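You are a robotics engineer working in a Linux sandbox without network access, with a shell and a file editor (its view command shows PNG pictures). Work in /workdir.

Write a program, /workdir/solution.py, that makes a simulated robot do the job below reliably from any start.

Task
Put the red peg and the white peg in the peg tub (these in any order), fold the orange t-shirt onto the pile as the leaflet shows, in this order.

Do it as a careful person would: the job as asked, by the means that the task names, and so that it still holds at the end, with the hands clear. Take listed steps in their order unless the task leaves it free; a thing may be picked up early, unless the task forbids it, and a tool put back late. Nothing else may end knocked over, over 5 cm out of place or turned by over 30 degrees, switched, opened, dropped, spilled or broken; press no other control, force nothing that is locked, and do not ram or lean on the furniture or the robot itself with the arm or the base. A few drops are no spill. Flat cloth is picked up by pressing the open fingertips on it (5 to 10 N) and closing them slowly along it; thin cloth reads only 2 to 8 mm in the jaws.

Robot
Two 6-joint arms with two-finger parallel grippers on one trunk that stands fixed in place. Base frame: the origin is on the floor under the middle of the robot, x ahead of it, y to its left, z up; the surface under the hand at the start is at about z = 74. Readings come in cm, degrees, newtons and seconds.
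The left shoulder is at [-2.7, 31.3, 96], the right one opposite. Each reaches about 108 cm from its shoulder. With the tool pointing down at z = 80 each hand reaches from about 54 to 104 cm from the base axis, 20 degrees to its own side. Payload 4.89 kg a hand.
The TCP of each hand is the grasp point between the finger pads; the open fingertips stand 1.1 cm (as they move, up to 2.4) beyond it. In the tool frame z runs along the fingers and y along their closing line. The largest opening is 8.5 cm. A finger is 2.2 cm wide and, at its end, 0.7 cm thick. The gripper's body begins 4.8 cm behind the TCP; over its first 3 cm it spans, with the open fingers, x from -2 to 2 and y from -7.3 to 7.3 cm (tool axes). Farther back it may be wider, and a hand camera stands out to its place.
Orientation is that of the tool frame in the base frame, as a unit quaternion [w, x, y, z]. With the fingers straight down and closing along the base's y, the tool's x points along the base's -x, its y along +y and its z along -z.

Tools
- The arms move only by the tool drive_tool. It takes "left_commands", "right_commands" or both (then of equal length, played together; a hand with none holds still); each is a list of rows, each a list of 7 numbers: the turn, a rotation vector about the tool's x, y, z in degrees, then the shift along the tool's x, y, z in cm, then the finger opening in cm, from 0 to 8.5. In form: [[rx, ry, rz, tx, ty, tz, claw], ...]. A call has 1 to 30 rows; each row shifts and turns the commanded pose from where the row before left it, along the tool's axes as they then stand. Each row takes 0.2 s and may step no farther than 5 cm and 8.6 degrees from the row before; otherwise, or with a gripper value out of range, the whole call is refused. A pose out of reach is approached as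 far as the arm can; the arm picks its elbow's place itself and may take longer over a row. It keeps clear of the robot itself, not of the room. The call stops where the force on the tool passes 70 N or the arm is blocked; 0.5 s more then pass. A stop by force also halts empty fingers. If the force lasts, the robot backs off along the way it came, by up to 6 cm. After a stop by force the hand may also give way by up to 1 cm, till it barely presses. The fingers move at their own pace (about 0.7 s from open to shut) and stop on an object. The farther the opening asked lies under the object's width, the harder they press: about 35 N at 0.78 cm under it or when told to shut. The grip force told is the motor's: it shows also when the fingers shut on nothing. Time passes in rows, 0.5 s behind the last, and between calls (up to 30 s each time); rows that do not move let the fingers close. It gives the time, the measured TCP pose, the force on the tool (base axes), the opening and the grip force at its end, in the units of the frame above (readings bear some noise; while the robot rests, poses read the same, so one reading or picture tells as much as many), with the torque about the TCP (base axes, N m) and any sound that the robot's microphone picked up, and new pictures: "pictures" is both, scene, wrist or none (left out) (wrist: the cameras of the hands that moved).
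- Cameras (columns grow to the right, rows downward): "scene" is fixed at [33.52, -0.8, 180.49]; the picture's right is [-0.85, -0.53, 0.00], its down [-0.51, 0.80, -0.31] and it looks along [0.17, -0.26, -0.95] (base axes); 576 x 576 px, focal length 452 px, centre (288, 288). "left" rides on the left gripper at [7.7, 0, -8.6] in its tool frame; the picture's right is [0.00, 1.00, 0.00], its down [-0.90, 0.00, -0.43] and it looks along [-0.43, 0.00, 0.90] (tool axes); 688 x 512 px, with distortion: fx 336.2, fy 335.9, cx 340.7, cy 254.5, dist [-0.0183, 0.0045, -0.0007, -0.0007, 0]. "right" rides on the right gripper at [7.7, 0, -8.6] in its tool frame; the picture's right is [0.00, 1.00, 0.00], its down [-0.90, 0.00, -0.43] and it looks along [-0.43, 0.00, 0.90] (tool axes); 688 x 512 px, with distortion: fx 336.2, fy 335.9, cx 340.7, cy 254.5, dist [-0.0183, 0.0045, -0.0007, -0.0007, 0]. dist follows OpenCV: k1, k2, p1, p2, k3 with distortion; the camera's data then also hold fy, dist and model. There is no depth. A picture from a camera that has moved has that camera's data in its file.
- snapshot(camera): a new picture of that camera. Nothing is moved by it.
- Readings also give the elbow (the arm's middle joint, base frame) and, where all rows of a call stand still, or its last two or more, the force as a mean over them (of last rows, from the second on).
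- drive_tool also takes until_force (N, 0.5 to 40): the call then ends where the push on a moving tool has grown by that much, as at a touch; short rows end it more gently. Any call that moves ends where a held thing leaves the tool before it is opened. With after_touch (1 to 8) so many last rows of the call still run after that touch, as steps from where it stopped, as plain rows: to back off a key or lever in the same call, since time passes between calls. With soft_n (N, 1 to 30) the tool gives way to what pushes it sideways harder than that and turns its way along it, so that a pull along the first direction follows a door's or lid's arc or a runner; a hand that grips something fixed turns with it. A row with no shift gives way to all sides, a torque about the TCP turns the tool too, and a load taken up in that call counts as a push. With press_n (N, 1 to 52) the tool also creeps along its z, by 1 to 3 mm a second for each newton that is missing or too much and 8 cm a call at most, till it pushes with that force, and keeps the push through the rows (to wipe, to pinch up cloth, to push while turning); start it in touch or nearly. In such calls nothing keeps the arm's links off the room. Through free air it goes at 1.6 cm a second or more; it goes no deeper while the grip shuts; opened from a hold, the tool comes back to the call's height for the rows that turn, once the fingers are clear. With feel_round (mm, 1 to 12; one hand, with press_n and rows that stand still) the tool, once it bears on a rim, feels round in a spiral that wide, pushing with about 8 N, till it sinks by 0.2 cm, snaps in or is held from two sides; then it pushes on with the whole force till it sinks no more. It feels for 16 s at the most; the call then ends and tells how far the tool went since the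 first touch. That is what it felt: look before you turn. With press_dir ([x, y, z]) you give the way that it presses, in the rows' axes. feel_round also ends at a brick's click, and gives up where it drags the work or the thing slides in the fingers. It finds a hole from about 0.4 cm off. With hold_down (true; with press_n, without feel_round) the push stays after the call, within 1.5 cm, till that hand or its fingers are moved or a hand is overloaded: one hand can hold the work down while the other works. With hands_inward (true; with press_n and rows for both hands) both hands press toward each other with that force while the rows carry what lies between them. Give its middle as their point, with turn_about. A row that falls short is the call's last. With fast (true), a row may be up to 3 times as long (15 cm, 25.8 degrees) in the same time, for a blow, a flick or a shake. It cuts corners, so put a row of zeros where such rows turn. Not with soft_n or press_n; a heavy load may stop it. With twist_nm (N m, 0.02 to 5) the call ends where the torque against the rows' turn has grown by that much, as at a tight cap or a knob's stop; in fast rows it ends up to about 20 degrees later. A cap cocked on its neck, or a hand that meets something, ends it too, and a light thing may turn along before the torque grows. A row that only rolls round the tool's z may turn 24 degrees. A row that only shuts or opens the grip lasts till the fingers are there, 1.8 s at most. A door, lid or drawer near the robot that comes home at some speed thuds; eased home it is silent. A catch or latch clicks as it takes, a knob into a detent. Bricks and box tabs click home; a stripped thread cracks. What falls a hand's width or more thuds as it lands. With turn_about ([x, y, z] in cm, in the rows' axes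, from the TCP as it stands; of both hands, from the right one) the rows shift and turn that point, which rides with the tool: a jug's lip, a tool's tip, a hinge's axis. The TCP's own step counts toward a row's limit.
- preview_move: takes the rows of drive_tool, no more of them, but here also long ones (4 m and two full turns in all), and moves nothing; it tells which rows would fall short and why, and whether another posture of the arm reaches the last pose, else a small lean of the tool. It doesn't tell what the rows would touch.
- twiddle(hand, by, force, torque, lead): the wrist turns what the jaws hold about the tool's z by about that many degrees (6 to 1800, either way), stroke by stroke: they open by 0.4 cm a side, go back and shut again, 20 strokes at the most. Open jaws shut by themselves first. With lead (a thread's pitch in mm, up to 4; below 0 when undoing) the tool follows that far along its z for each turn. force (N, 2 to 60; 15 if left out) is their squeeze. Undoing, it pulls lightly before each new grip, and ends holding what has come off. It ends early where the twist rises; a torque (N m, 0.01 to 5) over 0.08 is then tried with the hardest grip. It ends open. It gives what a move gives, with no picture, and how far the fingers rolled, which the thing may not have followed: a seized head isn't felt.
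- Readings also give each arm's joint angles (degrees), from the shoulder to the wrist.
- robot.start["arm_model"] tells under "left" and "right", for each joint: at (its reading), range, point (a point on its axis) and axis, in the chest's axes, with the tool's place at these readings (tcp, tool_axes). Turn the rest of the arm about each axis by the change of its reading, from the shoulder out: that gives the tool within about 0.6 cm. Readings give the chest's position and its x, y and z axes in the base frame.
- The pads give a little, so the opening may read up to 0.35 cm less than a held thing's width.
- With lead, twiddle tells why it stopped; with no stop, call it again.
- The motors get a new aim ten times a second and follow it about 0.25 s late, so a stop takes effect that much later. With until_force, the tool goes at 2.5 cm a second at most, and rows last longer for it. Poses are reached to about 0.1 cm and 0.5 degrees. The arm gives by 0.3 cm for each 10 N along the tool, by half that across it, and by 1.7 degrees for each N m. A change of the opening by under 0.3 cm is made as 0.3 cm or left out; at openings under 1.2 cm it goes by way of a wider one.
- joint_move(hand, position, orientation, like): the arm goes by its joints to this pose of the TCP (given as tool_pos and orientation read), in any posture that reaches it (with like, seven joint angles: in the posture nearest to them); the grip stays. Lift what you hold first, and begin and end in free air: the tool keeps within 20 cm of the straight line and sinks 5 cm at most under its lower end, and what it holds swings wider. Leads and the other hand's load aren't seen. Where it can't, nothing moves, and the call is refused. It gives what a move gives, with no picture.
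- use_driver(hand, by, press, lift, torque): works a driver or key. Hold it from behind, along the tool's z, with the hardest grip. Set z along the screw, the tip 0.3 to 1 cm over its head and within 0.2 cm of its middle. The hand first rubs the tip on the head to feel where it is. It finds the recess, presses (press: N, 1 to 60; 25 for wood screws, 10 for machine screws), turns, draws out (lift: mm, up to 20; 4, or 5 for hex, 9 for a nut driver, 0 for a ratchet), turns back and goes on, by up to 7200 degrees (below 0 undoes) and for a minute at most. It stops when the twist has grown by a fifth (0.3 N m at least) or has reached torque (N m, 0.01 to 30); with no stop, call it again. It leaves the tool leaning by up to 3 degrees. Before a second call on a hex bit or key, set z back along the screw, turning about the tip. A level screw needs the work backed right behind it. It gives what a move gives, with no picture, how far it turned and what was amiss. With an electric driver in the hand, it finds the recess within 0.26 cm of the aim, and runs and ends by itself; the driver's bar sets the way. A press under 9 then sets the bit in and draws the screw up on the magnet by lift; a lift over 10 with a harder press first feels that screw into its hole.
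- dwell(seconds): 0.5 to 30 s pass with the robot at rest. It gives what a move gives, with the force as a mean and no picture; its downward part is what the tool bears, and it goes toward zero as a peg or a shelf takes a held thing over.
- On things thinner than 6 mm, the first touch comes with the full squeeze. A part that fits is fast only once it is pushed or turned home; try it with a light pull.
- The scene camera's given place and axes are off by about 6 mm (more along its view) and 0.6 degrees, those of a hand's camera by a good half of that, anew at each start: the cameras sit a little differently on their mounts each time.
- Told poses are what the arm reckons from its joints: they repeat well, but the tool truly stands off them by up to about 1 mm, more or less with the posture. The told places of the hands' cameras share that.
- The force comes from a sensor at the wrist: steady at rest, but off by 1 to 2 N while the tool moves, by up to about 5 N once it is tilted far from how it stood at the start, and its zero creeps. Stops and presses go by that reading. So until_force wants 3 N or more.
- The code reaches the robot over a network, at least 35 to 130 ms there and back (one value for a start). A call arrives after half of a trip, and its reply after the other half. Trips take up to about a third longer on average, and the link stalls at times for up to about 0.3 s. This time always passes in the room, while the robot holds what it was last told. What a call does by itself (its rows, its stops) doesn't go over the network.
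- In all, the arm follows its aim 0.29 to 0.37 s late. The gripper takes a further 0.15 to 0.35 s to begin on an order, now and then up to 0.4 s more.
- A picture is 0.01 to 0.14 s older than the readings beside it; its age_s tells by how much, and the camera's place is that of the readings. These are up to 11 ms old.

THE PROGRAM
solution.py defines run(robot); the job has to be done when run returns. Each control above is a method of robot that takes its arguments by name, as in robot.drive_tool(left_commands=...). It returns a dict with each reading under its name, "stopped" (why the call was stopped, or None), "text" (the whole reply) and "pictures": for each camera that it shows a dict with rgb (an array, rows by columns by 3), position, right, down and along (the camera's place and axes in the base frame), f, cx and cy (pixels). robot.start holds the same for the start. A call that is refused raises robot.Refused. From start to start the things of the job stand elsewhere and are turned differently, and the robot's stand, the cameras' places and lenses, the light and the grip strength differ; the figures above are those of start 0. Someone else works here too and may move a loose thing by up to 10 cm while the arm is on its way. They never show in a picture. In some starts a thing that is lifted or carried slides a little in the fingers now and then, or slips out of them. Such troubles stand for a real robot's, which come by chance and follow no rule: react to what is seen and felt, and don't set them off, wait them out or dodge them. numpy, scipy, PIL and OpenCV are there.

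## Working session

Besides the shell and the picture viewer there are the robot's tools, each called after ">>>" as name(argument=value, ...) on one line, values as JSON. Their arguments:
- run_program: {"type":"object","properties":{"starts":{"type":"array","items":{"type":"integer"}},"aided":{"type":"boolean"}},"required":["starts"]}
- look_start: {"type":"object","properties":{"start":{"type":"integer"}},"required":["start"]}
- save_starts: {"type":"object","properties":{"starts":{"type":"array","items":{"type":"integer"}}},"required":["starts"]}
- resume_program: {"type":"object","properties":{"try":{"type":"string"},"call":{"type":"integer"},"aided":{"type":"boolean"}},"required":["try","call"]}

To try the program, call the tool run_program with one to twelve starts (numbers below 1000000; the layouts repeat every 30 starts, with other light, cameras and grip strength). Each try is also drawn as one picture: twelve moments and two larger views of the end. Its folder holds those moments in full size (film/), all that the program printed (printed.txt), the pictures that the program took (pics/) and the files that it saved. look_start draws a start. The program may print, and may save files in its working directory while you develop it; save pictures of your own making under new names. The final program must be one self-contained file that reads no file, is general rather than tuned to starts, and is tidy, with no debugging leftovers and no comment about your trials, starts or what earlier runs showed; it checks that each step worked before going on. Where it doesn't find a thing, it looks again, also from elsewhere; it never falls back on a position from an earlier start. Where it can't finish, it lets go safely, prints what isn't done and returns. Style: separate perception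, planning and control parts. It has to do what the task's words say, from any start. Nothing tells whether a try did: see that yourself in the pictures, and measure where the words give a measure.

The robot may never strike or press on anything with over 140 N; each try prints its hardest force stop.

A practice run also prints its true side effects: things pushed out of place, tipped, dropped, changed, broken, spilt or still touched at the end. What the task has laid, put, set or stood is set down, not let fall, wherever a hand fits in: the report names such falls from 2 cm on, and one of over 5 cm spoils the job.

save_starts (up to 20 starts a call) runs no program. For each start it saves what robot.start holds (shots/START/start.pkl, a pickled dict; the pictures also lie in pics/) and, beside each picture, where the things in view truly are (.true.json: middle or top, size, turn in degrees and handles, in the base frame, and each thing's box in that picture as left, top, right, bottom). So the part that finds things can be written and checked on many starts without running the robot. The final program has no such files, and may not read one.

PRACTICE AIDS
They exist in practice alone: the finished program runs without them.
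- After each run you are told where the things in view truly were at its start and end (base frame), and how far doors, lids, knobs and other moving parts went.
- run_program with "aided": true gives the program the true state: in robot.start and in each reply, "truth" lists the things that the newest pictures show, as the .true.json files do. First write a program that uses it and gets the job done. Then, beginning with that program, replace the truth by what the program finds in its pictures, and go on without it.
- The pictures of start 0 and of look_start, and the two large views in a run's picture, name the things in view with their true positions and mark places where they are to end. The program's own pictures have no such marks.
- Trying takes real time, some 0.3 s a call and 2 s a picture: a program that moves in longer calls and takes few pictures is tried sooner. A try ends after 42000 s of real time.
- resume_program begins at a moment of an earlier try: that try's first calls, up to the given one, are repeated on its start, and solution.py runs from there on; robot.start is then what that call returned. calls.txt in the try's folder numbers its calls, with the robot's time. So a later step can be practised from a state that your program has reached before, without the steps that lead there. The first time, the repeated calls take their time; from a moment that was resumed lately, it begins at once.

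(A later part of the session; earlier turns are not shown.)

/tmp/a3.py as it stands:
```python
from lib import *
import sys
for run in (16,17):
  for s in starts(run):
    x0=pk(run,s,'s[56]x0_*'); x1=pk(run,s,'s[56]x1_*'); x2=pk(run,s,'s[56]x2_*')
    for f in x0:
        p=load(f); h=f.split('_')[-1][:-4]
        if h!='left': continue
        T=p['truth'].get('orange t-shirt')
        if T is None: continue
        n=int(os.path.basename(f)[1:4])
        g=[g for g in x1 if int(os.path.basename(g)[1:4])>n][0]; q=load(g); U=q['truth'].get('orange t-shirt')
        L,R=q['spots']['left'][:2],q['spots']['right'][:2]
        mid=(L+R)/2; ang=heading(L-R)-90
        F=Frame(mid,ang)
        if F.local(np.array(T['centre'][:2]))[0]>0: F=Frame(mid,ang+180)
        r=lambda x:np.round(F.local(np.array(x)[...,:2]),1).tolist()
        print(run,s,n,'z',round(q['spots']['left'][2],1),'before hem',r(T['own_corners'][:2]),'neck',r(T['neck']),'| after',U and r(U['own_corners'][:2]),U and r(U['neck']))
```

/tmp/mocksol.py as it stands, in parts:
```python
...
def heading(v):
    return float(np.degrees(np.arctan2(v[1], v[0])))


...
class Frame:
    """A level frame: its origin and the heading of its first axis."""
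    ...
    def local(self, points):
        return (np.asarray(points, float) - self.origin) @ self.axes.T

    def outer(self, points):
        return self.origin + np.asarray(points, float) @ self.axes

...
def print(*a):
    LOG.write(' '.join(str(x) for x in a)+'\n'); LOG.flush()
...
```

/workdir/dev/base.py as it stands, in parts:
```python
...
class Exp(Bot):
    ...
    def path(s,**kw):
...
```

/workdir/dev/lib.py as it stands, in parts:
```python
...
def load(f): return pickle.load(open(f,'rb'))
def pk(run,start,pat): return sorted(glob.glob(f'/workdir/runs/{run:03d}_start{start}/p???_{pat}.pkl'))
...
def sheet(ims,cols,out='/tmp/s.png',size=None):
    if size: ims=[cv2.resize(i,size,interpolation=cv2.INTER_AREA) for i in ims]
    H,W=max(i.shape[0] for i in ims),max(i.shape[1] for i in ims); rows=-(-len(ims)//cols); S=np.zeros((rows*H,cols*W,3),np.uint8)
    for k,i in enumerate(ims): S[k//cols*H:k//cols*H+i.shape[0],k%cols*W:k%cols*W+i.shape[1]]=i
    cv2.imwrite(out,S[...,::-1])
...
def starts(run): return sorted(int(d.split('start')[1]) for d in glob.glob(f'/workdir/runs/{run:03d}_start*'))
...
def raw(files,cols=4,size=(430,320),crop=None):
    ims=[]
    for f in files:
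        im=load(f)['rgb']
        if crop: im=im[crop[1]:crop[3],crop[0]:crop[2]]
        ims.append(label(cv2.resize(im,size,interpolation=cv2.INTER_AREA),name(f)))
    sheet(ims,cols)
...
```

View /tmp/s.png

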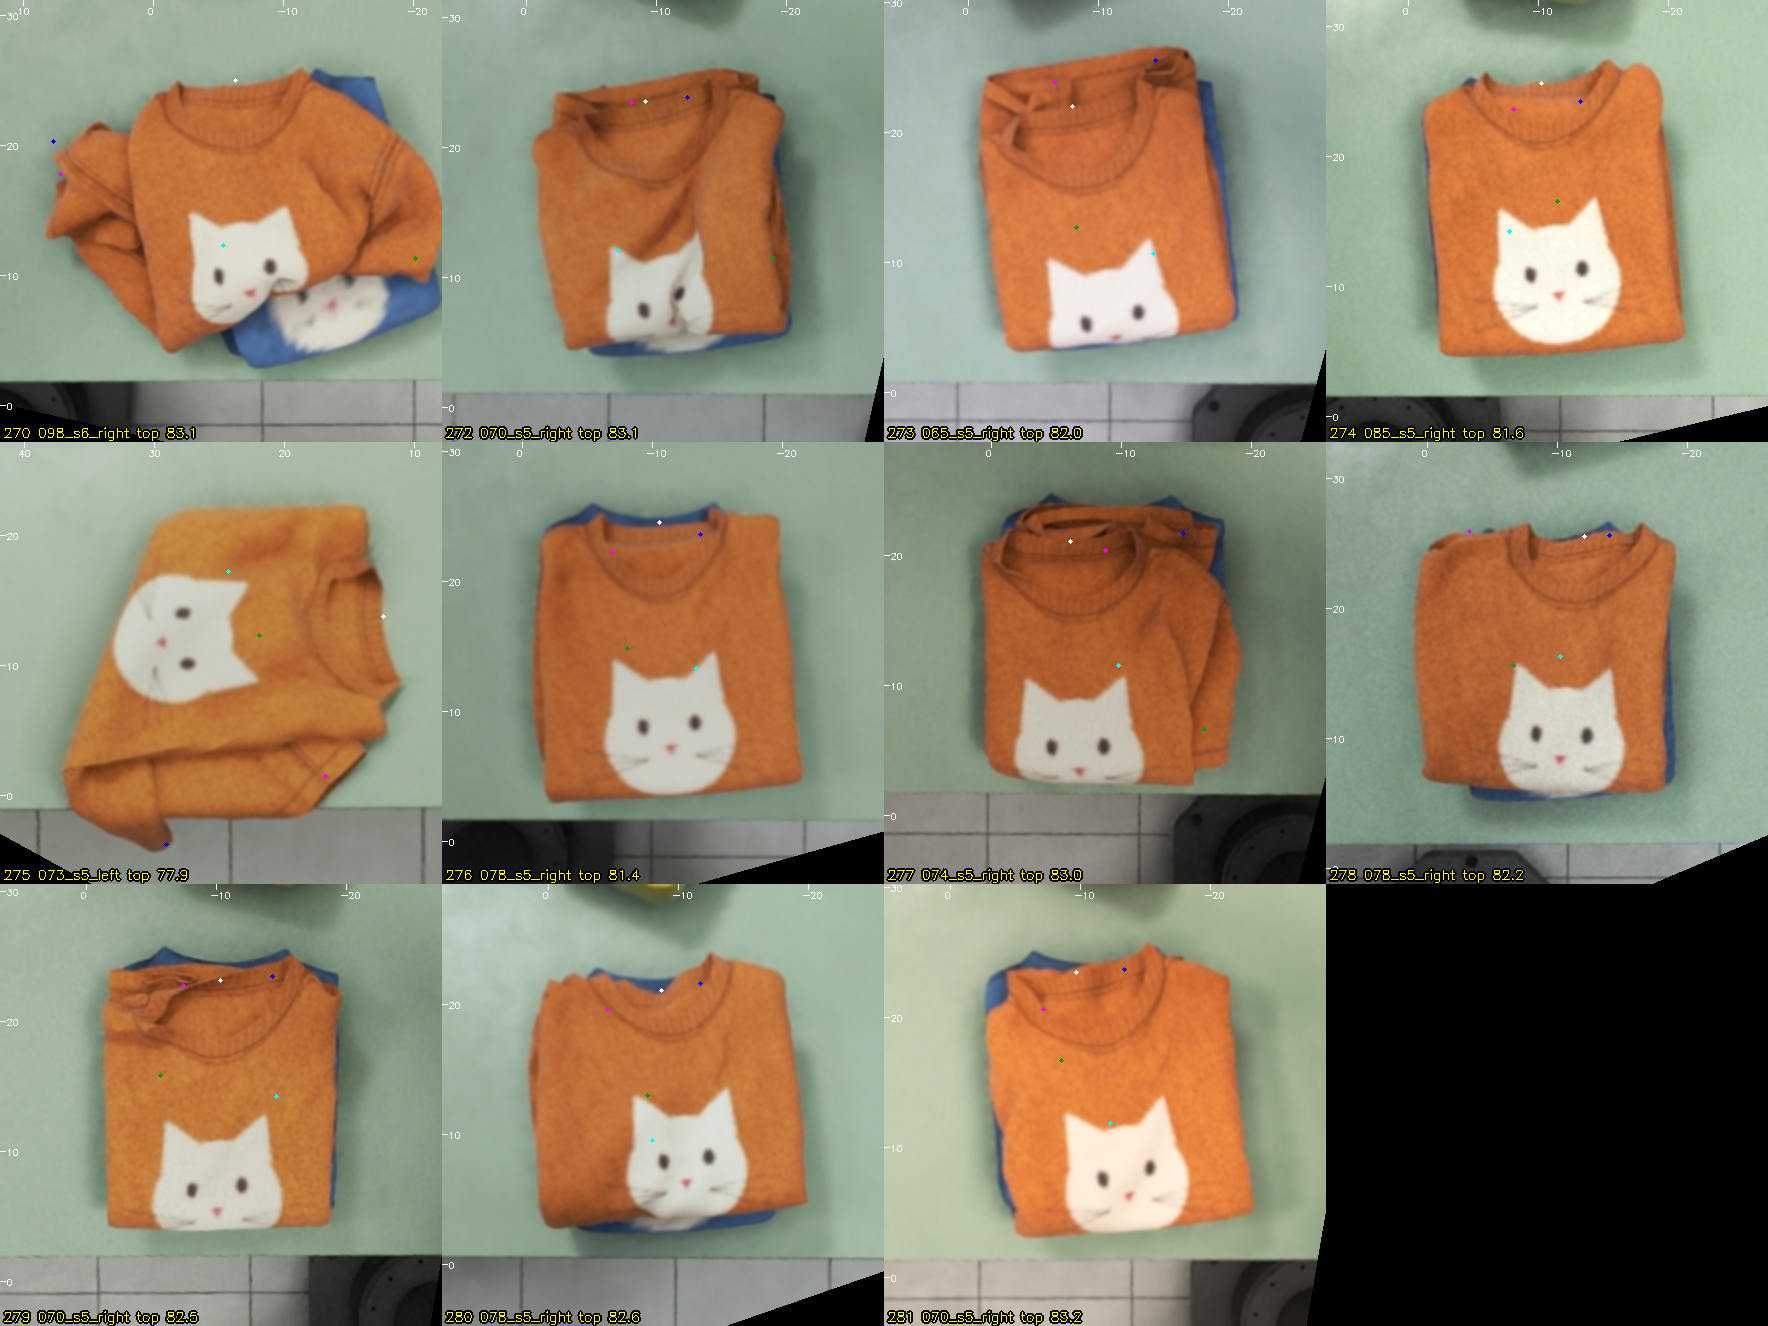

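```bash
cd /workdir; sed -i 's/        g=\[g for g in x1 if int(os.path.basename(g)\[1:4\])>n\]\[0\]; q=load(g)/        g=[g for g in x1 if int(os.path.basename(g)[1:4])>n]\n        if not g: continue\n        q=load(g[0])/' /tmp/a3.py; sed -i 's/for run in (16,17)/for run in (15,16,17)/' /tmp/a3.py; dev/py /tmp/a3.py; grep -A14 "s5x0 left" runs/017_start275/log.txt | cut -c1-420 | head -60
```

```text
15 210 89 z 0.8 before hem [[1.6, 7.4], [2.1, -3.8]] neck [5.6, 4.9] | after [[-0.0, 7.0], [-0.1, -3.9]] [0.5, 4.9]
15 210 100 z 0.7 before hem [[3.8, -7.2], [3.2, 3.1]] neck [2.7, -5.5] | after [[0.7, -7.5], [0.6, 3.5]] [0.8, -5.6]
15 210 111 z 4.7 before hem [[2.1, 6.7], [-16.9, 6.6]] neck [5.9, 5.1] | after [[0.0, 6.3], [-16.6, 6.9]] [0.4, 5.2]
15 210 122 z 0.6 before hem [[5.1, -6.7], [-11.5, -7.5]] neck [4.3, -6.4] | after [[0.8, -6.6], [-12.4, -7.6]] [0.7, -6.7]
15 210 133 z 4.5 before hem [[2.8, 7.1], [-15.1, 9.0]] neck [4.5, 6.9] | after [[0.1, 6.6], [-14.5, 9.2]] [0.4, 6.6]
15 211 81 z 0.4 before hem [[1.5, -3.3], [1.6, 4.0]] neck [5.8, 1.8] | after [[0.7, -3.1], [0.3, 3.9]] [1.3, 1.0]
15 211 93 z 4.9 before hem [[3.6, 3.4], [5.5, -2.5]] neck [2.9, -1.1] | after [[0.1, 3.3], [1.5, -3.7]] [-0.4, -1.3]
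15 212 72 z 0.5 before hem [[3.0, -3.9], [3.1, 6.8]] neck [5.0, -0.7] | after [[-0.2, -4.0], [0.3, 5.8]] [0.5, -1.3]
15 212 84 z 4.6 before hem [[1.2, 3.3], [6.1, -6.4]] neck [4.0, 0.2] | after [[0.2, 3.1], [1.2, -6.4]] [0.4, 0.4]
15 214 78 z 0.4 before hem [[2.2, -5.7], [3.6, 1.7]] neck [5.8, 2.6] | after [[0.2, -5.9], [2.0, 2.2]] [1.4, 3.1]
15 217 77 z 0.6 before hem [[2.5, -4.4], [4.8, 2.5]] neck [5.6, 2.0] | after [[0.2, -4.3], [2.5, 3.4]] [1.6, 2.6]
15 220 66 z 0.4 before hem [[3.4, -6.4], [3.9, 5.2]] neck [4.7, 0.3] | after [[0.2, -6.7], [0.3, 5.5]] [2.0, 0.9]
15 220 81 z 4.4 before hem [[3.0, 6.3], [1.8, -6.5]] neck [-2.5, -6.4] | after [[0.0, 6.2], [-0.2, -6.2]] [-2.5, -6.3]
15 220 92 z 4.6 before hem [[5.6, -4.9], [6.3, 6.0]] neck [-0.0, 4.9] | after [[0.3, -4.8], [0.4, 6.2]] [-0.2, 4.7]
15 220 103 z 4.4 before hem [[4.9, 4.3], [0.1, -6.4]] neck [-3.9, -6.2] | after [[1.5, 4.5], [-0.3, -6.2]] [-3.9, -6.1]
15 220 114 z 4.4 before hem [[3.7, -6.3], [4.0, 5.6]] neck [-6.4, 7.8] | after [[0.2, -6.9], [0.3, 5.6]] [-6.7, 7.7]
15 222 69 z 0.6 before hem [[2.0, -7.0], [3.0, 4.8]] neck [5.1, 0.2] | after [[0.0, -7.1], [0.3, 5.3]] [1.3, 0.0]
15 222 80 z 0.5 before hem [[2.8, 7.2], [4.7, -5.1]] neck [5.2, 0.2] | after [[0.2, 6.8], [0.6, -5.2]] [1.8, -0.1]
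15 227 69 z 0.3 before hem [[1.2, -4.2], [3.5, 2.8]] neck [5.4, 1.1] | after [[-0.1, -4.1], [1.8, 2.6]] [1.6, 1.7]
15 227 80 z 0.5 before hem [[1.1, -4.0], [3.8, 2.4]] neck [4.9, 1.9] | after [[-0.4, -3.8], [1.7, 2.8]] [0.8, 2.2]
15 230 67 z 0.5 before hem [[3.4, -5.3], [2.1, 2.4]] neck [4.1, 0.4] | after [[0.6, -5.3], [0.3, 2.0]] [1.4, 0.2]
15 236 69 z 0.4 before hem [[4.4, -3.7], [4.2, 2.9]] neck [4.9, -1.6] | after [[1.3, -3.9], [1.4, 3.1]] [1.3, -1.7]
15 236 80 z 0.5 before hem [[5.6, -4.4], [5.1, 2.0]] neck [5.3, -2.8] | after [[0.5, -4.2], [2.2, 3.5]] [1.0, -2.3]
15 239 90 z 0.3 before hem [[4.5, -3.7], [3.0, -0.7]] neck [5.9, 1.3] | after [[1.1, -4.3], [1.1, -0.7]] [1.4, 1.4]
15 239 102 z 4.4 before hem [[5.1, 1.8], [-6.4, 7.7]] neck [5.2, -2.1] | after [[2.7, 2.8], [-6.1, 7.7]] [1.4, -3.2]
15 239 108 z 4.3 before hem [[4.7, 2.5], [-6.3, 7.7]] neck [2.1, -2.8] | after [[2.0, 3.3], [-6.2, 7.8]] [1.6, -3.3]
15 239 111 z 3.8 before hem [[4.9, 3.0], [-6.6, 7.6]] neck [2.3, -2.8] | after [[2.6, 3.8], [-8.5, 6.5]] [1.6, -2.6]
16 243 57 z 0.5 before hem [[0.1, -4.9], [3.3, 7.2]] neck [5.9, 2.4] | after [[-1.0, -5.2], [0.1, 7.4]] [0.9, 2.4]
16 243 72 z 4.6 before hem [[-13.5, -10.8], [2.5, -10.3]] neck [5.2, -6.4] | after [[-13.6, -10.6], [2.0, -9.8]] [0.2, -6.1]
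16 245 67 z 0.6 before hem [[4.2, -4.4], [4.2, 3.8]] neck [5.0, 0.5] | after [[0.3, -4.4], [1.5, 4.1]] [2.3, 1.2]
16 248 61 z 0.6 before hem [[2.7, -2.6], [2.1, 2.9]] neck [5.2, -0.2] | after [[0.6, -2.6], [0.2, 3.6]] [1.4, 0.3]
16 248 72 z 0.5 before hem [[4.4, 3.2], [3.8, -2.3]] neck [5.1, 0.7] | after [[1.0, 3.6], [1.1, -3.0]] [2.1, 0.4]
16 249 60 z 0.4 before hem [[1.6, -5.1], [4.5, 7.7]] neck [5.3, 0.7] | after [[0.1, -4.9], [0.7, 7.8]] [1.6, 0.7]
16 254 68 z 0.6 before hem [[2.5, -2.9], [2.3, 3.9]] neck [5.1, 0.0] | after [[0.5, -3.2], [0.6, 3.7]] [1.1, -0.1]
16 254 79 z 0.5 before hem [[4.6, 2.6], [5.0, -4.0]] neck [5.8, 0.4] | after [[1.6, 3.2], [0.8, -4.4]] [0.9, -0.4]
16 256 61 z 0.4 before hem [[3.5, -4.5], [4.8, 5.3]] neck [5.2, -0.3] | after [[1.1, -4.9], [1.2, 5.6]] [1.4, 0.0]
16 258 57 z 0.3 before hem [[1.6, -4.9], [2.9, 8.5]] neck [6.2, -0.1] | after [[-0.2, -5.1], [1.8, 8.5]] [1.4, 0.8]
16 260 64 z 0.4 before hem [[2.9, -4.5], [1.3, 2.0]] neck [4.2, 0.4] | after [[0.3, -4.7], [0.5, 2.3]] [1.2, 0.5]
16 260 75 z 0.5 before hem [[4.9, 5.5], [2.8, -1.6]] neck [4.8, 0.4] | after [[1.1, 5.1], [1.1, -2.5]] [1.9, -0.6]
16 262 64 z 0.5 before hem [[3.8, -4.2], [2.8, 3.7]] neck [4.8, -0.0] | after [[1.0, -4.8], [0.3, 3.3]] [1.1, -0.2]
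16 262 75 z 0.4 before hem [[5.7, 3.6], [4.1, -4.3]] neck [3.6, -0.6] | after [[2.2, 4.6], [0.9, -4.9]] [1.2, -0.9]
16 263 76 z 0.3 before hem [[2.3, -5.0], [4.6, 4.5]] neck [4.9, 0.4] | after [[0.2, -4.9], [1.0, 4.9]] [1.0, 0.5]
16 267 71 z 0.5 before hem [[2.5, -4.0], [1.9, 2.9]] neck [4.8, -0.0] | after [[0.1, -4.4], [0.4, 2.8]] [0.9, -0.4]
16 267 82 z 0.5 before hem [[4.2, 3.4], [5.6, -3.3]] neck [5.7, -0.2] | after [[1.2, 3.8], [1.5, -4.4]] [1.1, -0.5]
17 270 61 z 0.5 before hem [[0.7, -2.7], [0.9, 3.6]] neck [5.1, 0.1] | after [[-0.3, -2.9], [-0.0, 3.5]] [1.1, 0.2]
17 270 70 z 0.2 before hem [[-7.4, -9.8], [2.0, -3.7]] neck [5.2, -0.4] | after [[-7.7, -10.0], [-0.3, -3.2]] [1.5, -0.2]
17 270 79 z 0.2 before hem [[10.1, 1.4], [10.0, 0.1]] neck [-2.3, -7.1] | after [[3.7, 4.9], [6.4, 3.5]] [-2.2, -7.8]
17 270 86 z 0.4 before hem [[5.9, 4.1], [7.4, 2.0]] neck [-2.5, -8.0] | after [[0.4, 3.5], [4.2, 4.9]] [-2.1, -8.1]
17 270 93 z 0.3 before hem [[4.9, 3.8], [7.6, 2.5]] neck [-2.1, -8.0] | after [[0.3, 3.7], [4.5, 4.8]] [-2.1, -8.0]
17 272 62 z 0.3 before hem [[3.7, -2.2], [2.9, 2.4]] neck [5.1, -0.8] | after [[1.1, -2.0], [0.2, 3.3]] [1.0, -0.3]
17 273 57 z 0.6 before hem [[5.1, -2.0], [4.3, 6.3]] neck [4.6, -0.8] | after [[2.0, -3.4], [0.7, 6.3]] [1.4, -1.0]
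17 274 61 z 0.3 before hem [[1.7, -2.6], [1.8, 3.2]] neck [5.3, 0.8] | after [[0.1, -2.4], [0.4, 3.6]] [1.2, 0.5]
17 274 68 z 0.4 before hem [[2.9, -2.2], [2.9, 3.0]] neck [6.4, 0.6] | after [[0.2, -2.5], [0.3, 3.6]] [1.0, 0.6]
17 274 77 z 0.4 before hem [[3.0, 1.6], [3.9, -3.2]] neck [5.3, -0.7] | after [[1.0, 2.0], [1.2, -3.6]] [2.4, -0.7]
17 275 64 z 0.6 before hem [[-1.8, -7.8], [0.6, 5.1]] neck [4.7, 0.3] | after [[-2.7, -7.9], [-0.7, 4.9]] [1.2, 0.4]
17 276 61 z 0.6 before hem [[1.3, -3.8], [2.0, 3.2]] neck [4.6, 0.3] | after [[0.1, -3.8], [0.3, 3.7]] [1.2, 0.2]
17 276 70 z 0.4 before hem [[3.5, 3.7], [5.3, -3.3]] neck [5.7, -0.1] | after [[0.3, 3.7], [0.9, -3.8]] [1.9, -0.5]
17 277 66 z 0.4 before hem [[5.0, 0.4], [4.2, 5.9]] neck [6.0, -2.6] | after [[2.1, -0.6], [0.4, 5.9]] [1.4, -2.9]
17 278 61 z 0.7 before hem [[2.4, -6.4], [2.4, 4.7]] neck [4.7, 2.4] | after [[0.2, -6.4], [0.0, 4.4]] [1.6, 3.0]
17 278 70 z 0.6 before hem [[5.4, 7.2], [5.6, -4.0]] neck [5.4, -1.8] | after [[0.9, 7.5], [1.6, -4.4]] [1.4, -2.5]
17 279 62 z 0.8 before hem [[3.0, -2.2], [3.1, 3.6]] neck [5.3, -0.0] | after [[0.3, -3.0], [0.5, 3.9]] [1.4, -0.3]
17 280 61 z 0.7 before hem [[2.7, -5.0], [3.5, 3.5]] neck [5.1, -0.8] | after [[0.2, -4.7], [0.6, 3.5]] [2.3, -0.3]
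17 280 70 z 0.6 before hem [[2.0, 4.1], [4.8, -3.4]] neck [3.6, 0.5] | after [[0.3, 4.2], [1.5, -4.6]] [1.5, -0.2]
17 281 62 z 0.6 before hem [[1.8, -4.1], [3.0, 2.9]] neck [5.4, -1.1] | after [[-0.0, -4.0], [0.9, 3.1]] [1.5, -0.9]
   picture 64 s5x0 left
   truth s5x0 {'centre': [12.2, 25.0, 1.4], 'corners': [[23.8, 17.2, 0.4], [23.0, 35.2, 0.6], [1.3, 33.4, 1.3], [3.5, 15.5, 3.6]], 'top_z': 79.7, 'own_corners': [[18.5, 18.0, 1.6], [19.9, 31.1, 1.1], [14.9, 22.8, 1.7], [12.7, 22.8, 0.8]], 'lies_open': 0.3, 'neck': [24.4, 26.6, 0.2]}
   picture 65 s5x0 right
   truth s5x0 {'centre': [12.2, 25.0, 1.4], 'corners': [[23.8, 17.2, 0.4], [23.0, 35.2, 0.6], [1.3, 33.4, 1.3], [3.5, 15.5, 3.6]], 'top_z': 79.7, 'own_corners': [[18.5, 18.0, 1.6], [19.9, 31.1, 1.1], [14.9, 22.8, 1.7], [12.7, 22.8, 0.8]], 'lies_open': 0.3, 'neck': [24.4, 26.6, 0.2]}
  t=322.8 real=6801 n=20 {'press_n': 12}  l:[19.3, 32.1, 0.6, -85.0, -15.4, -5.3] w=0.72 F=[4.4, 0.0, 10.2] r:[20.2, 19.7, 0.4, 94.8, -16.4, 6.4] w=0.44 F=[1.8, -0.2, 11.9]
   picture 66 s5x1 left
   truth s5x1 {'centre': [11.5, 24.9, 1.3], 'corners': [[20.6, 17.1, 0.0], [19.9, 35.1, 1.4], [1.1, 33.5, 1.2], [2.9, 15.7, 3.5]], 'top_z': 79.6, 'own_corners': [[17.6, 17.9, 1.4], [18.7, 30.8, 0.4], [14.3, 22.7, 1.7], [12.1, 22.8, 0.8]], 'lies_open': 0.26, 'neck': [20.9, 26.4, 1.3]}
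   picture 67 s5x1 right
   truth s5x1 {'centre': [11.5, 24.9, 1.3], 'corners': [[20.6, 17.1, 0.0], [19.9, 35.1, 1.4], [1.1, 33.5, 1.2], [2.9, 15.7, 3.5]], 'top_z': 79.6, 'own_corners': [[17.6, 17.9, 1.4], [18.7, 30.8, 0.4], [14.3, 22.7, 1.7], [12.1, 22.8, 0.8]], 'lies_open': 0.26, 'neck': [20.9, 26.4, 1.3]}
   picture 68 s5 left
   truth s5 {'centre': [11.5, 24.9, 1.3], 'corners': [[20.6, 17.1, 0.0], [19.9, 35.1, 1.4], [1.1, 33.5, 1.2], [2.9, 15.7, 3.5]], 'top_z': 79.6, 'own_corners': [[17.6, 17.9, 1.4], [18.7, 30.8, 0.4], [14.3, 22.7, 1.7], [12.1, 22.8, 0.8]], 'lies_open': 0.26, 'neck': [20.9, 26.4, 1.3]}
   LEFT BEHIND 0.0
   picture 69 s5 right
   truth s5 {'centre': [11.5, 24.9, 1.3], 'corners': [[20.6, 17.1, 0.0], [19.9, 35.1, 1.4], [1.1, 33.5, 1.2], [2.9, 15.7, 3.5]], 'top_z': 79.6, 'own_corners': [[17.6, 17.9, 1.4], [18.7, 30.8, 0.4], [14.3, 22.7, 1.7], [12.1, 22.8, 0.8]], 'lies_open': 0.26, 'neck': [20.9, 26.4, 1.3]}
   LEFT BEHIND 0.0
```

```bash
cd /workdir; cat > /tmp/a4.py <<'E'
from lib import *
fs=[f for f in pk(17,275,'s[45]*') if int(os.path.basename(f)[1:4])>=57]
raw(fs,4,(460,342))
E
dev/py /tmp/a4.py
```

```text
(no output)
```

View /tmp/s.png

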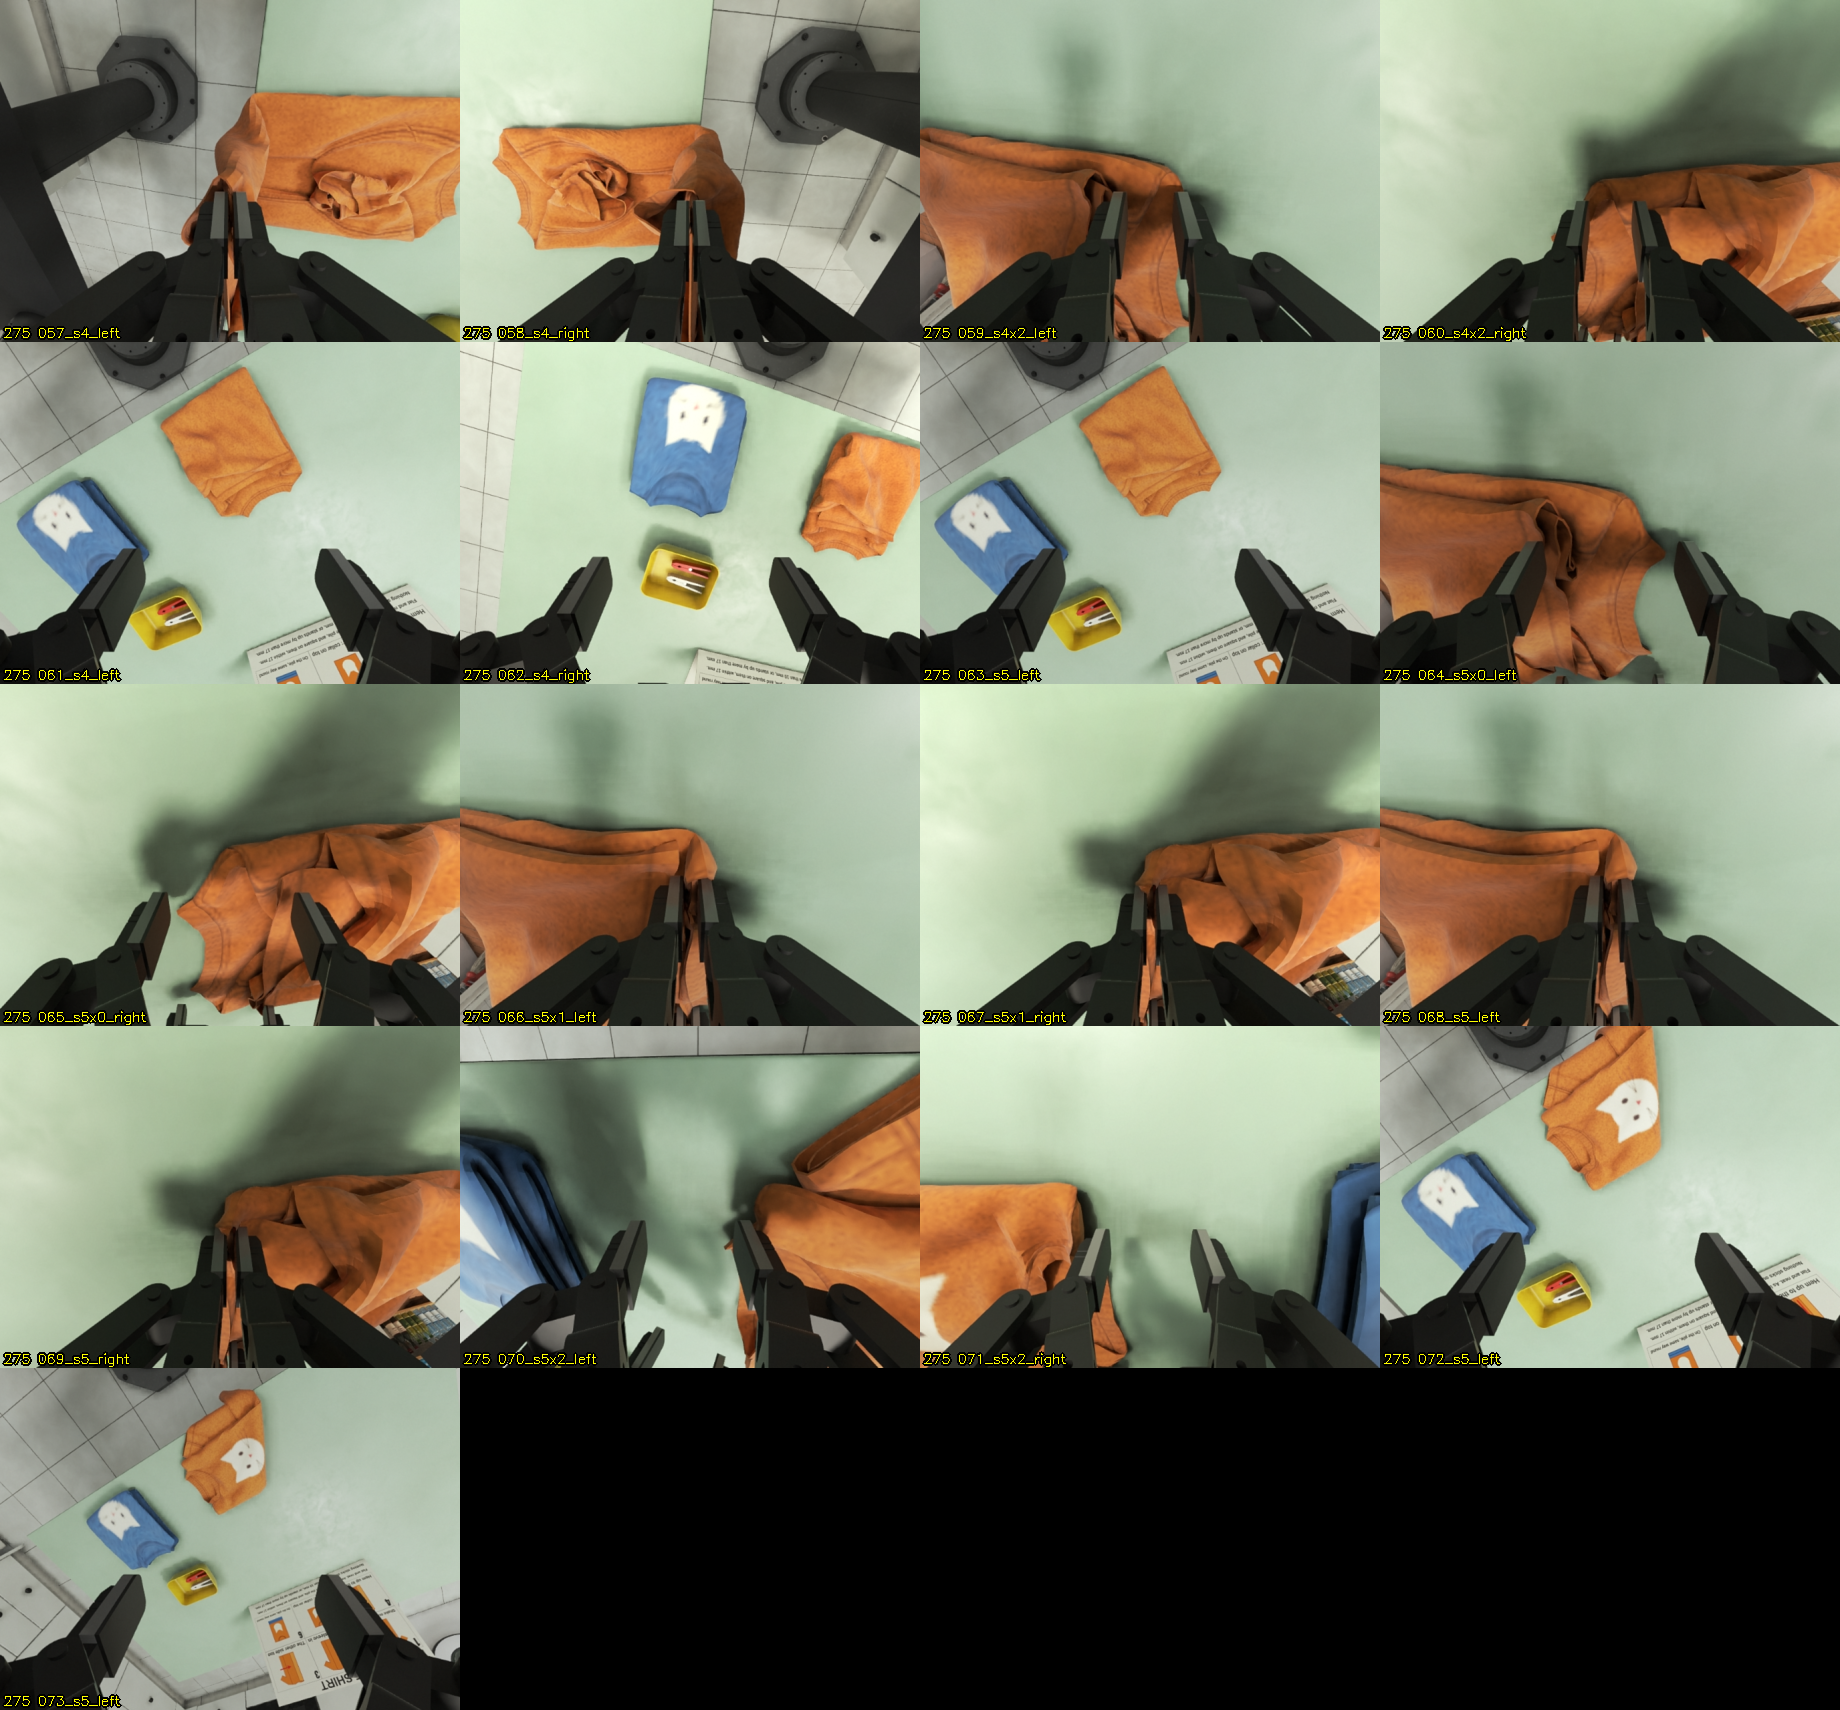

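```bash
cd /workdir; cat > /tmp/a5.py <<'E'
from lib import *
import re
for run in (16,17):
  for s in starts(run):
    log=open(f'/workdir/runs/{run:03d}_start{s}/log.txt').read()
    m=re.search(r'AIM \[([-\d.]+), ([-\d.]+)\] ([-\d.]+) shift (\[([-\d.]+), ([-\d.]+)\]|False)',log)
    if not m: continue
    F=Frame(np.array([float(m[1]),float(m[2])]),float(m[3])); sh=np.array([float(m[5]),float(m[6])]) if m[5] else np.zeros(2)
    F=Frame(F.origin+sh,F.angle)
    rest=log[m.end():]
    lay=re.search(r't=.*?l:(\[.*?\]).*?r:(\[.*?\])',rest); L,R=eval(lay[1]),eval(lay[2])
    tr=lambda t:eval(re.search(r'truth '+t+r' (\{.*\})',rest)[1])
    pre=eval(re.findall(r'truth s4 (\{.*\})',log[:m.start()])[-1]); x0=eval(re.findall(r'truth s4x0 (\{.*\})',log[:m.start()])[-1]); x1=eval(re.findall(r'truth s4x1 (\{.*\})',log[:m.start()])[-1])
    try: a=tr('s4x2'); b=tr('s4')
    except Exception: continue
    M=re.search(r'MEAS s5 .*?at (\[.*?\]) ([-\d.]+).*len ([\d.]+) tips (\[\[.*?\]\])',rest)
    if not M: continue
    G=Frame(np.array(eval(M[1])),float(M[2])); tips=np.array(eval(M[4])); ln=float(M[3])
    r=lambda x:np.round(F.local(np.array(x)[...,:2])[...,0],1).tolist()
    fold=G.outer([-ln/2,0])
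    S=re.findall(r'MEAS s4 .* len ([\d.]+)',log[:m.start()])[-1]
    print(run,s,'L',S,'a',round(F.origin[0],1),'neck@aim',r(pre['neck']),'hem@aim-hand','hands',r([R,L]),'wiped hem',r(a['own_corners'][:2]),'final hem',r(b['own_corners'][:2]),'neck',r(b['neck']),'fold',r(fold),'P',ln,'tips',np.round(tips[:,0]+r(fold),1))
E
dev/py /tmp/a5.py
```

```text
16 243 L 42.7 a 18.4 neck@aim -0.0 hem@aim-hand hands [-6.1, -5.8] wiped hem [-5.1, -2.9] final hem [-5.1, -3.1] neck -0.0 fold -21.8 P 23.0 tips [ 0.1 -0.5]
16 245 L 43.3 a 24.7 neck@aim -1.7 hem@aim-hand hands [-6.4, -6.6] wiped hem [-2.1, -2.4] final hem [-2.2, -2.5] neck -1.6 fold -22.5 P 22.3 tips [-0.3 -0.9]
16 246 L 43.5 a 29.1 neck@aim -1.2 hem@aim-hand hands [-7.0, -6.1] wiped hem [-4.3, -4.2] final hem [-4.4, -4.3] neck -1.2 fold -24.5 P 23.9 tips [-0.8 -0.8]
16 248 L 43.7 a 26.0 neck@aim -0.7 hem@aim-hand hands [-6.4, -6.2] wiped hem [-3.0, -3.6] final hem [-3.2, -3.6] neck -0.6 fold -23.3 P 23.6 tips [ 0.1 -0.1]
16 249 L 43.0 a 21.6 neck@aim -1.3 hem@aim-hand hands [-6.3, -6.7] wiped hem [-4.4, -2.7] final hem [-4.5, -2.6] neck -1.2 fold -23.0 P 22.7 tips [-0.2 -0.4]
16 254 L 43.5 a 24.1 neck@aim -0.6 hem@aim-hand hands [-6.0, -5.8] wiped hem [-3.1, -3.3] final hem [-3.1, -3.3] neck -0.5 fold -22.7 P 23.1 tips [0.2 0. ]
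16 256 L 41.8 a 27.7 neck@aim -1.1 hem@aim-hand hands [-6.0, -6.2] wiped hem [-2.2, -1.4] final hem [-2.3, -1.5] neck -0.9 fold -22.3 P 22.4 tips [ 0.  -0.5]
16 258 L 43.0 a 19.9 neck@aim -0.6 hem@aim-hand hands [-6.3, -5.7] wiped hem [-5.2, -4.2] final hem [-5.2, -4.2] neck -0.6 fold -23.0 P 22.3 tips [-1.1 -1. ]
16 260 L 43.4 a 27.8 neck@aim -1.3 hem@aim-hand hands [-5.5, -6.5] wiped hem [-2.6, -4.1] final hem [-2.6, -4.1] neck -1.1 fold -23.1 P 23.7 tips [0.5 0.1]
16 262 L 43.2 a 27.4 neck@aim -0.7 hem@aim-hand hands [-6.3, -6.3] wiped hem [-1.7, -2.7] final hem [-1.8, -2.8] neck -0.7 fold -22.2 P 22.4 tips [ 0.1 -0.1]
16 263 L 42.7 a 26.8 neck@aim -1.1 hem@aim-hand hands [-6.5, -6.0] wiped hem [-3.5, -1.4] final hem [-3.6, -1.4] neck -1.0 fold -22.7 P 22.7 tips [-0.5 -0.2]
16 267 L 43.6 a 25.4 neck@aim -1.2 hem@aim-hand hands [-6.6, -6.4] wiped hem [-3.3, -4.1] final hem [-3.4, -4.1] neck -1.2 fold -23.0 P 22.8 tips [-0.4 -0.5]
17 270 L 43.6 a 28.8 neck@aim -0.7 hem@aim-hand hands [-7.1, -6.9] wiped hem [-5.3, -4.7] final hem [-5.3, -4.8] neck -0.7 fold -24.0 P 23.8 tips [-0.3 -0.3]
17 272 L 43.4 a 19.5 neck@aim -0.9 hem@aim-hand hands [-4.4, -4.4] wiped hem [-1.9, -2.8] final hem [-2.0, -2.8] neck -0.5 fold -21.9 P 22.1 tips [0.3 0.1]
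17 273 L 42.8 a 18.3 neck@aim -0.7 hem@aim-hand hands [-4.3, -4.6] wiped hem [0.2, -1.0] final hem [0.1, -0.7] neck -0.3 fold -20.3 P 21.2 tips [2.2 2.1]
17 274 L 43.0 a 29.5 neck@aim -1.6 hem@aim-hand hands [-6.8, -6.8] wiped hem [-5.0, -4.8] final hem [-5.0, -4.8] neck -1.4 fold -24.3 P 23.5 tips [-1. -1.]
17 275 L 44.2 a 25.7 neck@aim -1.5 hem@aim-hand hands [-6.9, -6.3] wiped hem [-7.9, -5.4] final hem [-7.9, -5.4] neck -1.3 fold -25.0 P 24.7 tips [-0.5 -0.4]
17 276 L 44.6 a 30.1 neck@aim -1.9 hem@aim-hand hands [-7.1, -6.9] wiped hem [-5.3, -4.5] final hem [-5.3, -4.5] neck -1.9 fold -24.7 P 24.0 tips [-0.9 -1.2]
17 277 L 42.7 a 19.7 neck@aim -1.7 hem@aim-hand hands [-4.3, -5.2] wiped hem [-1.7, -2.2] final hem [-1.7, -2.2] neck -0.8 fold -22.0 P 21.6 tips [-0.4  0.2]
17 278 L 42.8 a 25.9 neck@aim -0.7 hem@aim-hand hands [-8.1, -6.3] wiped hem [-3.1, -3.0] final hem [-2.4, -2.9] neck -0.6 fold -21.1 P 22.4 tips [0.8 0.4]
17 279 L 43.6 a 22.5 neck@aim -1.0 hem@aim-hand hands [-5.6, -6.6] wiped hem [-3.2, -3.0] final hem [-3.2, -3.0] neck -0.8 fold -23.0 P 22.8 tips [-0.8 -1.1]
17 280 L 43.7 a 19.2 neck@aim -1.2 hem@aim-hand hands [-5.1, -5.3] wiped hem [-1.3, 0.1] final hem [-1.4, 0.5] neck 1.5 fold -19.7 P 22.9 tips [2.2 1.5]
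17 281 L 42.7 a 21.0 neck@aim -0.5 hem@aim-hand hands [-5.8, -5.1] wiped hem [-3.9, -2.6] final hem [-3.9, -2.6] neck -0.3 fold -22.2 P 22.9 tips [-0.2 -0.5]
```

```bash
cd /workdir; cat > /tmp/a3.py <<'E'
from lib import *
import re
for run in (15,16,17):
  for s in starts(run):
    log=open(f'/workdir/runs/{run:03d}_start{s}/log.txt').read()
    for m in re.finditer(r"picture (\d+) s[56]x0 (left|right)\n   truth s.x0 (\{.*\})\n(?:   picture .*\n   truth.*\n)?  t=.*press_n.*\n",log):
        line=m[0].split('\n')[-2]
        H={h:(eval(v),float(w)) for h,v,w in re.findall(r'([lr]):(\[.*?\]) w=([-\d.]+)',line)}
        if len(H)<2: continue
        T=eval(m[3]); L,R=np.array(H['l'][0][:2]),np.array(H['r'][0][:2])
        if H['l'][0][2]>2: continue
        mid=(L+R)/2; F=Frame(mid,heading(L-R)-90); sw=False
        if F.local(np.array(T['centre'][:2]))[0]>0: F=Frame(mid,F.angle+180); sw=True
        r=lambda x:np.round(F.local(np.array(x)[...,:2]),1).tolist()
        hem=sorted(r(T['own_corners'][:2]),key=lambda p:-p[1]); w=[H['l'][1],H['r'][1]][::-1 if sw else 1]
        up=re.findall(r'MEAS s[56] up (\w+)',log[:m.start()])
        rest=log[m.end():]; nx=re.search(r't=.*',rest)[0]; w2=[float(x) for x in re.findall(r' w=([-\d.]+)',nx)][::-1 if sw else 1]
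        print(run,s,m[1],'up' if up and up[-1]=='True' else 'dn','hem L,R',hem,'w',w,'next',w2)
E
dev/py /tmp/a3.py
```

```text
15 210 89 dn hem L,R [[1.7, 7.3], [2.2, -3.8]] w [0.61, 0.53] next [0.4, 0.48]
15 210 100 dn hem L,R [[3.2, 3.0], [3.9, -7.2]] w [0.71, 0.84] next [0.63, 0.76]
15 210 122 dn hem L,R [[5.1, -6.7], [-11.5, -7.5]] w [0.71, 0.88] next [0.63, 0.76]
15 211 81 dn hem L,R [[1.7, 4.1], [1.6, -3.2]] w [0.84, 0.68] next [0.68, 0.6]
15 212 72 dn hem L,R [[3.1, 6.8], [3.0, -3.9]] w [0.7, 0.81] next [0.63, 0.55]
15 214 78 dn hem L,R [[3.6, 1.7], [2.2, -5.7]] w [0.77, 0.77] next [0.65, 0.43]
15 217 77 dn hem L,R [[4.8, 2.5], [2.5, -4.4]] w [0.7, 0.74] next [2.54]
15 220 66 dn hem L,R [[3.9, 5.2], [3.4, -6.4]] w [0.68, 0.64] next [2.52]
15 222 69 dn hem L,R [[2.9, 4.8], [2.0, -6.9]] w [1.16, 0.65] next [0.65, 0.35]
15 222 80 up hem L,R [[2.8, 7.1], [4.7, -5.1]] w [0.65, 0.84] next [0.59, 0.76]
15 227 69 dn hem L,R [[3.5, 2.9], [1.2, -4.1]] w [0.84, 0.88] next [0.63, 0.67]
15 227 80 dn hem L,R [[3.7, 2.4], [1.1, -4.0]] w [0.88, 0.88] next [0.76, 0.8]
15 230 67 dn hem L,R [[2.1, 2.3], [3.5, -5.3]] w [0.76, 0.72] next [0.72, 0.61]
15 236 69 dn hem L,R [[4.2, 3.0], [4.4, -3.6]] w [0.64, 0.68] next [0.59, 0.48]
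15 236 80 dn hem L,R [[5.0, 1.9], [5.6, -4.5]] w [0.64, 0.79] next [0.53, 0.77]
15 239 90 dn hem L,R [[3.1, -0.7], [4.5, -3.7]] w [0.65, 0.8] next [0.49, 0.68]
16 243 57 dn hem L,R [[3.3, 7.2], [0.1, -4.9]] w [0.41, 0.41] next [0.41, 0.35]
16 245 67 dn hem L,R [[4.1, 3.8], [4.2, -4.4]] w [0.91, 0.48] next [2.43]
16 245 82 up hem L,R [[4.2, 4.3], [5.0, -3.4]] w [0.77, 0.77] next [3.6, 3.65]
16 248 61 dn hem L,R [[2.0, 2.9], [2.6, -2.6]] w [0.84, 1.19] next [0.73, 0.76]
16 248 72 up hem L,R [[4.4, 3.2], [3.7, -2.4]] w [0.92, 0.81] next [0.76, 0.68]
16 249 60 dn hem L,R [[4.4, 7.7], [1.5, -5.0]] w [0.84, 0.59] next [0.64, 0.53]
16 254 68 dn hem L,R [[2.3, 4.0], [2.4, -2.8]] w [0.94, 0.86] next [0.79, 0.65]
16 254 79 up hem L,R [[4.5, 2.6], [4.9, -4.0]] w [0.97, 0.97] next [0.79, 0.79]
16 256 61 dn hem L,R [[4.9, 5.3], [3.6, -4.5]] w [1.69, 1.09] next [0.91, 0.88]
16 258 57 dn hem L,R [[2.9, 8.5], [1.5, -4.9]] w [0.69, 0.76] next [0.53, 0.6]
16 260 64 dn hem L,R [[1.2, 2.0], [3.0, -4.6]] w [0.76, 0.95] next [0.52, 0.76]
16 260 75 up hem L,R [[5.0, 5.5], [2.7, -1.6]] w [0.79, 0.95] next [0.72, 0.76]
16 262 64 dn hem L,R [[2.8, 3.7], [3.9, -4.2]] w [0.8, 0.8] next [0.72, 0.68]
16 262 75 up hem L,R [[5.8, 3.6], [4.1, -4.3]] w [0.97, 0.8] next [0.84, 0.68]
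16 263 76 dn hem L,R [[4.7, 4.4], [2.3, -5.0]] w [0.72, 0.64] next [0.6, 0.56]
16 267 71 dn hem L,R [[2.0, 2.9], [2.6, -4.0]] w [0.99, 0.84] next [0.81, 0.67]
16 267 82 up hem L,R [[4.2, 3.5], [5.6, -3.2]] w [0.87, 0.93] next [0.81, 0.72]
17 270 61 dn hem L,R [[0.9, 3.5], [0.6, -2.8]] w [0.78, 0.63] next [0.67, 0.48]
17 270 70 up hem L,R [[2.1, -3.7], [-7.4, -9.8]] w [0.67, 0.7] next [0.48, 0.37]
17 270 79 up hem L,R [[10.1, 1.3], [10.0, 0.1]] w [0.85, 0.18] next [2.52, 2.52]
17 270 86 up hem L,R [[5.9, 4.0], [7.4, 2.0]] w [0.85, 0.3] next [2.52]
17 272 62 dn hem L,R [[3.0, 2.4], [3.7, -2.3]] w [0.67, 0.8] next [0.61, 0.61]
17 273 57 dn hem L,R [[4.2, 6.3], [5.0, -2.0]] w [0.8, 0.67] next [0.67, 0.57]
17 274 61 dn hem L,R [[1.8, 3.2], [1.7, -2.6]] w [2.0, 0.73] next [0.91, 0.65]
17 274 68 dn hem L,R [[2.9, 3.0], [2.9, -2.2]] w [1.2, 0.81] next [0.81, 0.75]
17 274 77 up hem L,R [[3.0, 1.6], [3.8, -3.2]] w [0.88, 0.88] next [0.65, 0.75]
17 275 64 dn hem L,R [[0.5, 5.2], [-1.8, -7.8]] w [0.72, 0.44] next [0.36, 0.32]
17 276 61 dn hem L,R [[2.0, 3.2], [1.3, -3.8]] w [0.7, 0.66] next [0.62, 0.39]
17 276 70 up hem L,R [[3.5, 3.6], [5.3, -3.4]] w [0.82, 0.86] next [0.62, 0.82]
17 277 66 dn hem L,R [[4.2, 5.9], [5.0, 0.3]] w [0.84, 0.84] next [0.76, 0.68]
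17 278 61 dn hem L,R [[2.4, 4.7], [2.4, -6.4]] w [0.71, 0.61] next [0.65, 0.51]
17 278 70 up hem L,R [[5.3, 7.2], [5.6, -3.9]] w [0.99, 0.95] next [0.88, 0.88]
17 279 62 dn hem L,R [[3.1, 3.6], [3.1, -2.2]] w [0.84, 0.84] next [0.68, 0.64]
17 280 61 dn hem L,R [[3.5, 3.5], [2.7, -5.0]] w [0.88, 0.8] next [0.73, 0.63]
17 280 70 up hem L,R [[2.0, 4.1], [4.8, -3.4]] w [0.84, 1.08] next [0.73, 0.91]
17 281 62 dn hem L,R [[3.0, 2.9], [1.7, -4.2]] w [0.8, 0.44] next [0.68, 0.4]
```

```bash
cd /workdir; cat > /tmp/a6.py <<'E'
from lib import *
im=load(pk(17,275,'s5_left')[-1])['rgb'][330:,380:]
a=cv2.resize(im[::-1,::-1],None,fx=4,fy=4,interpolation=cv2.INTER_CUBIC)
im=load(pk(17,275,'s4_right')[-1])['rgb'][420:,330:]
b=cv2.resize(im[::-1,::-1],None,fx=4,fy=4,interpolation=cv2.INTER_CUBIC)
sheet([a,b],1)
E
dev/py /tmp/a6.py; ls /workdir /workdir/dev; grep -rl -i "stands up" /workdir --include=*.md --include=*.txt 2>/dev/null | head
```

```text
/workdir:
__pycache__
dev
old
pics
runs
shots
solution.py
src
start0

/workdir/dev:
arm.py
base.py
carry.py
chain.py
chain2.py
col.py
e1.py
e2.py
e3.py
e4.py
e5.py
e6.py
ed.py
instr.py
layouts.pkl
layouts.py
lib.py
mk.sh
mock0.py
mock1.py
mock2.py
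mockall.sh
ortho.py
py
sheet.py
t_layout.py
var.py
```

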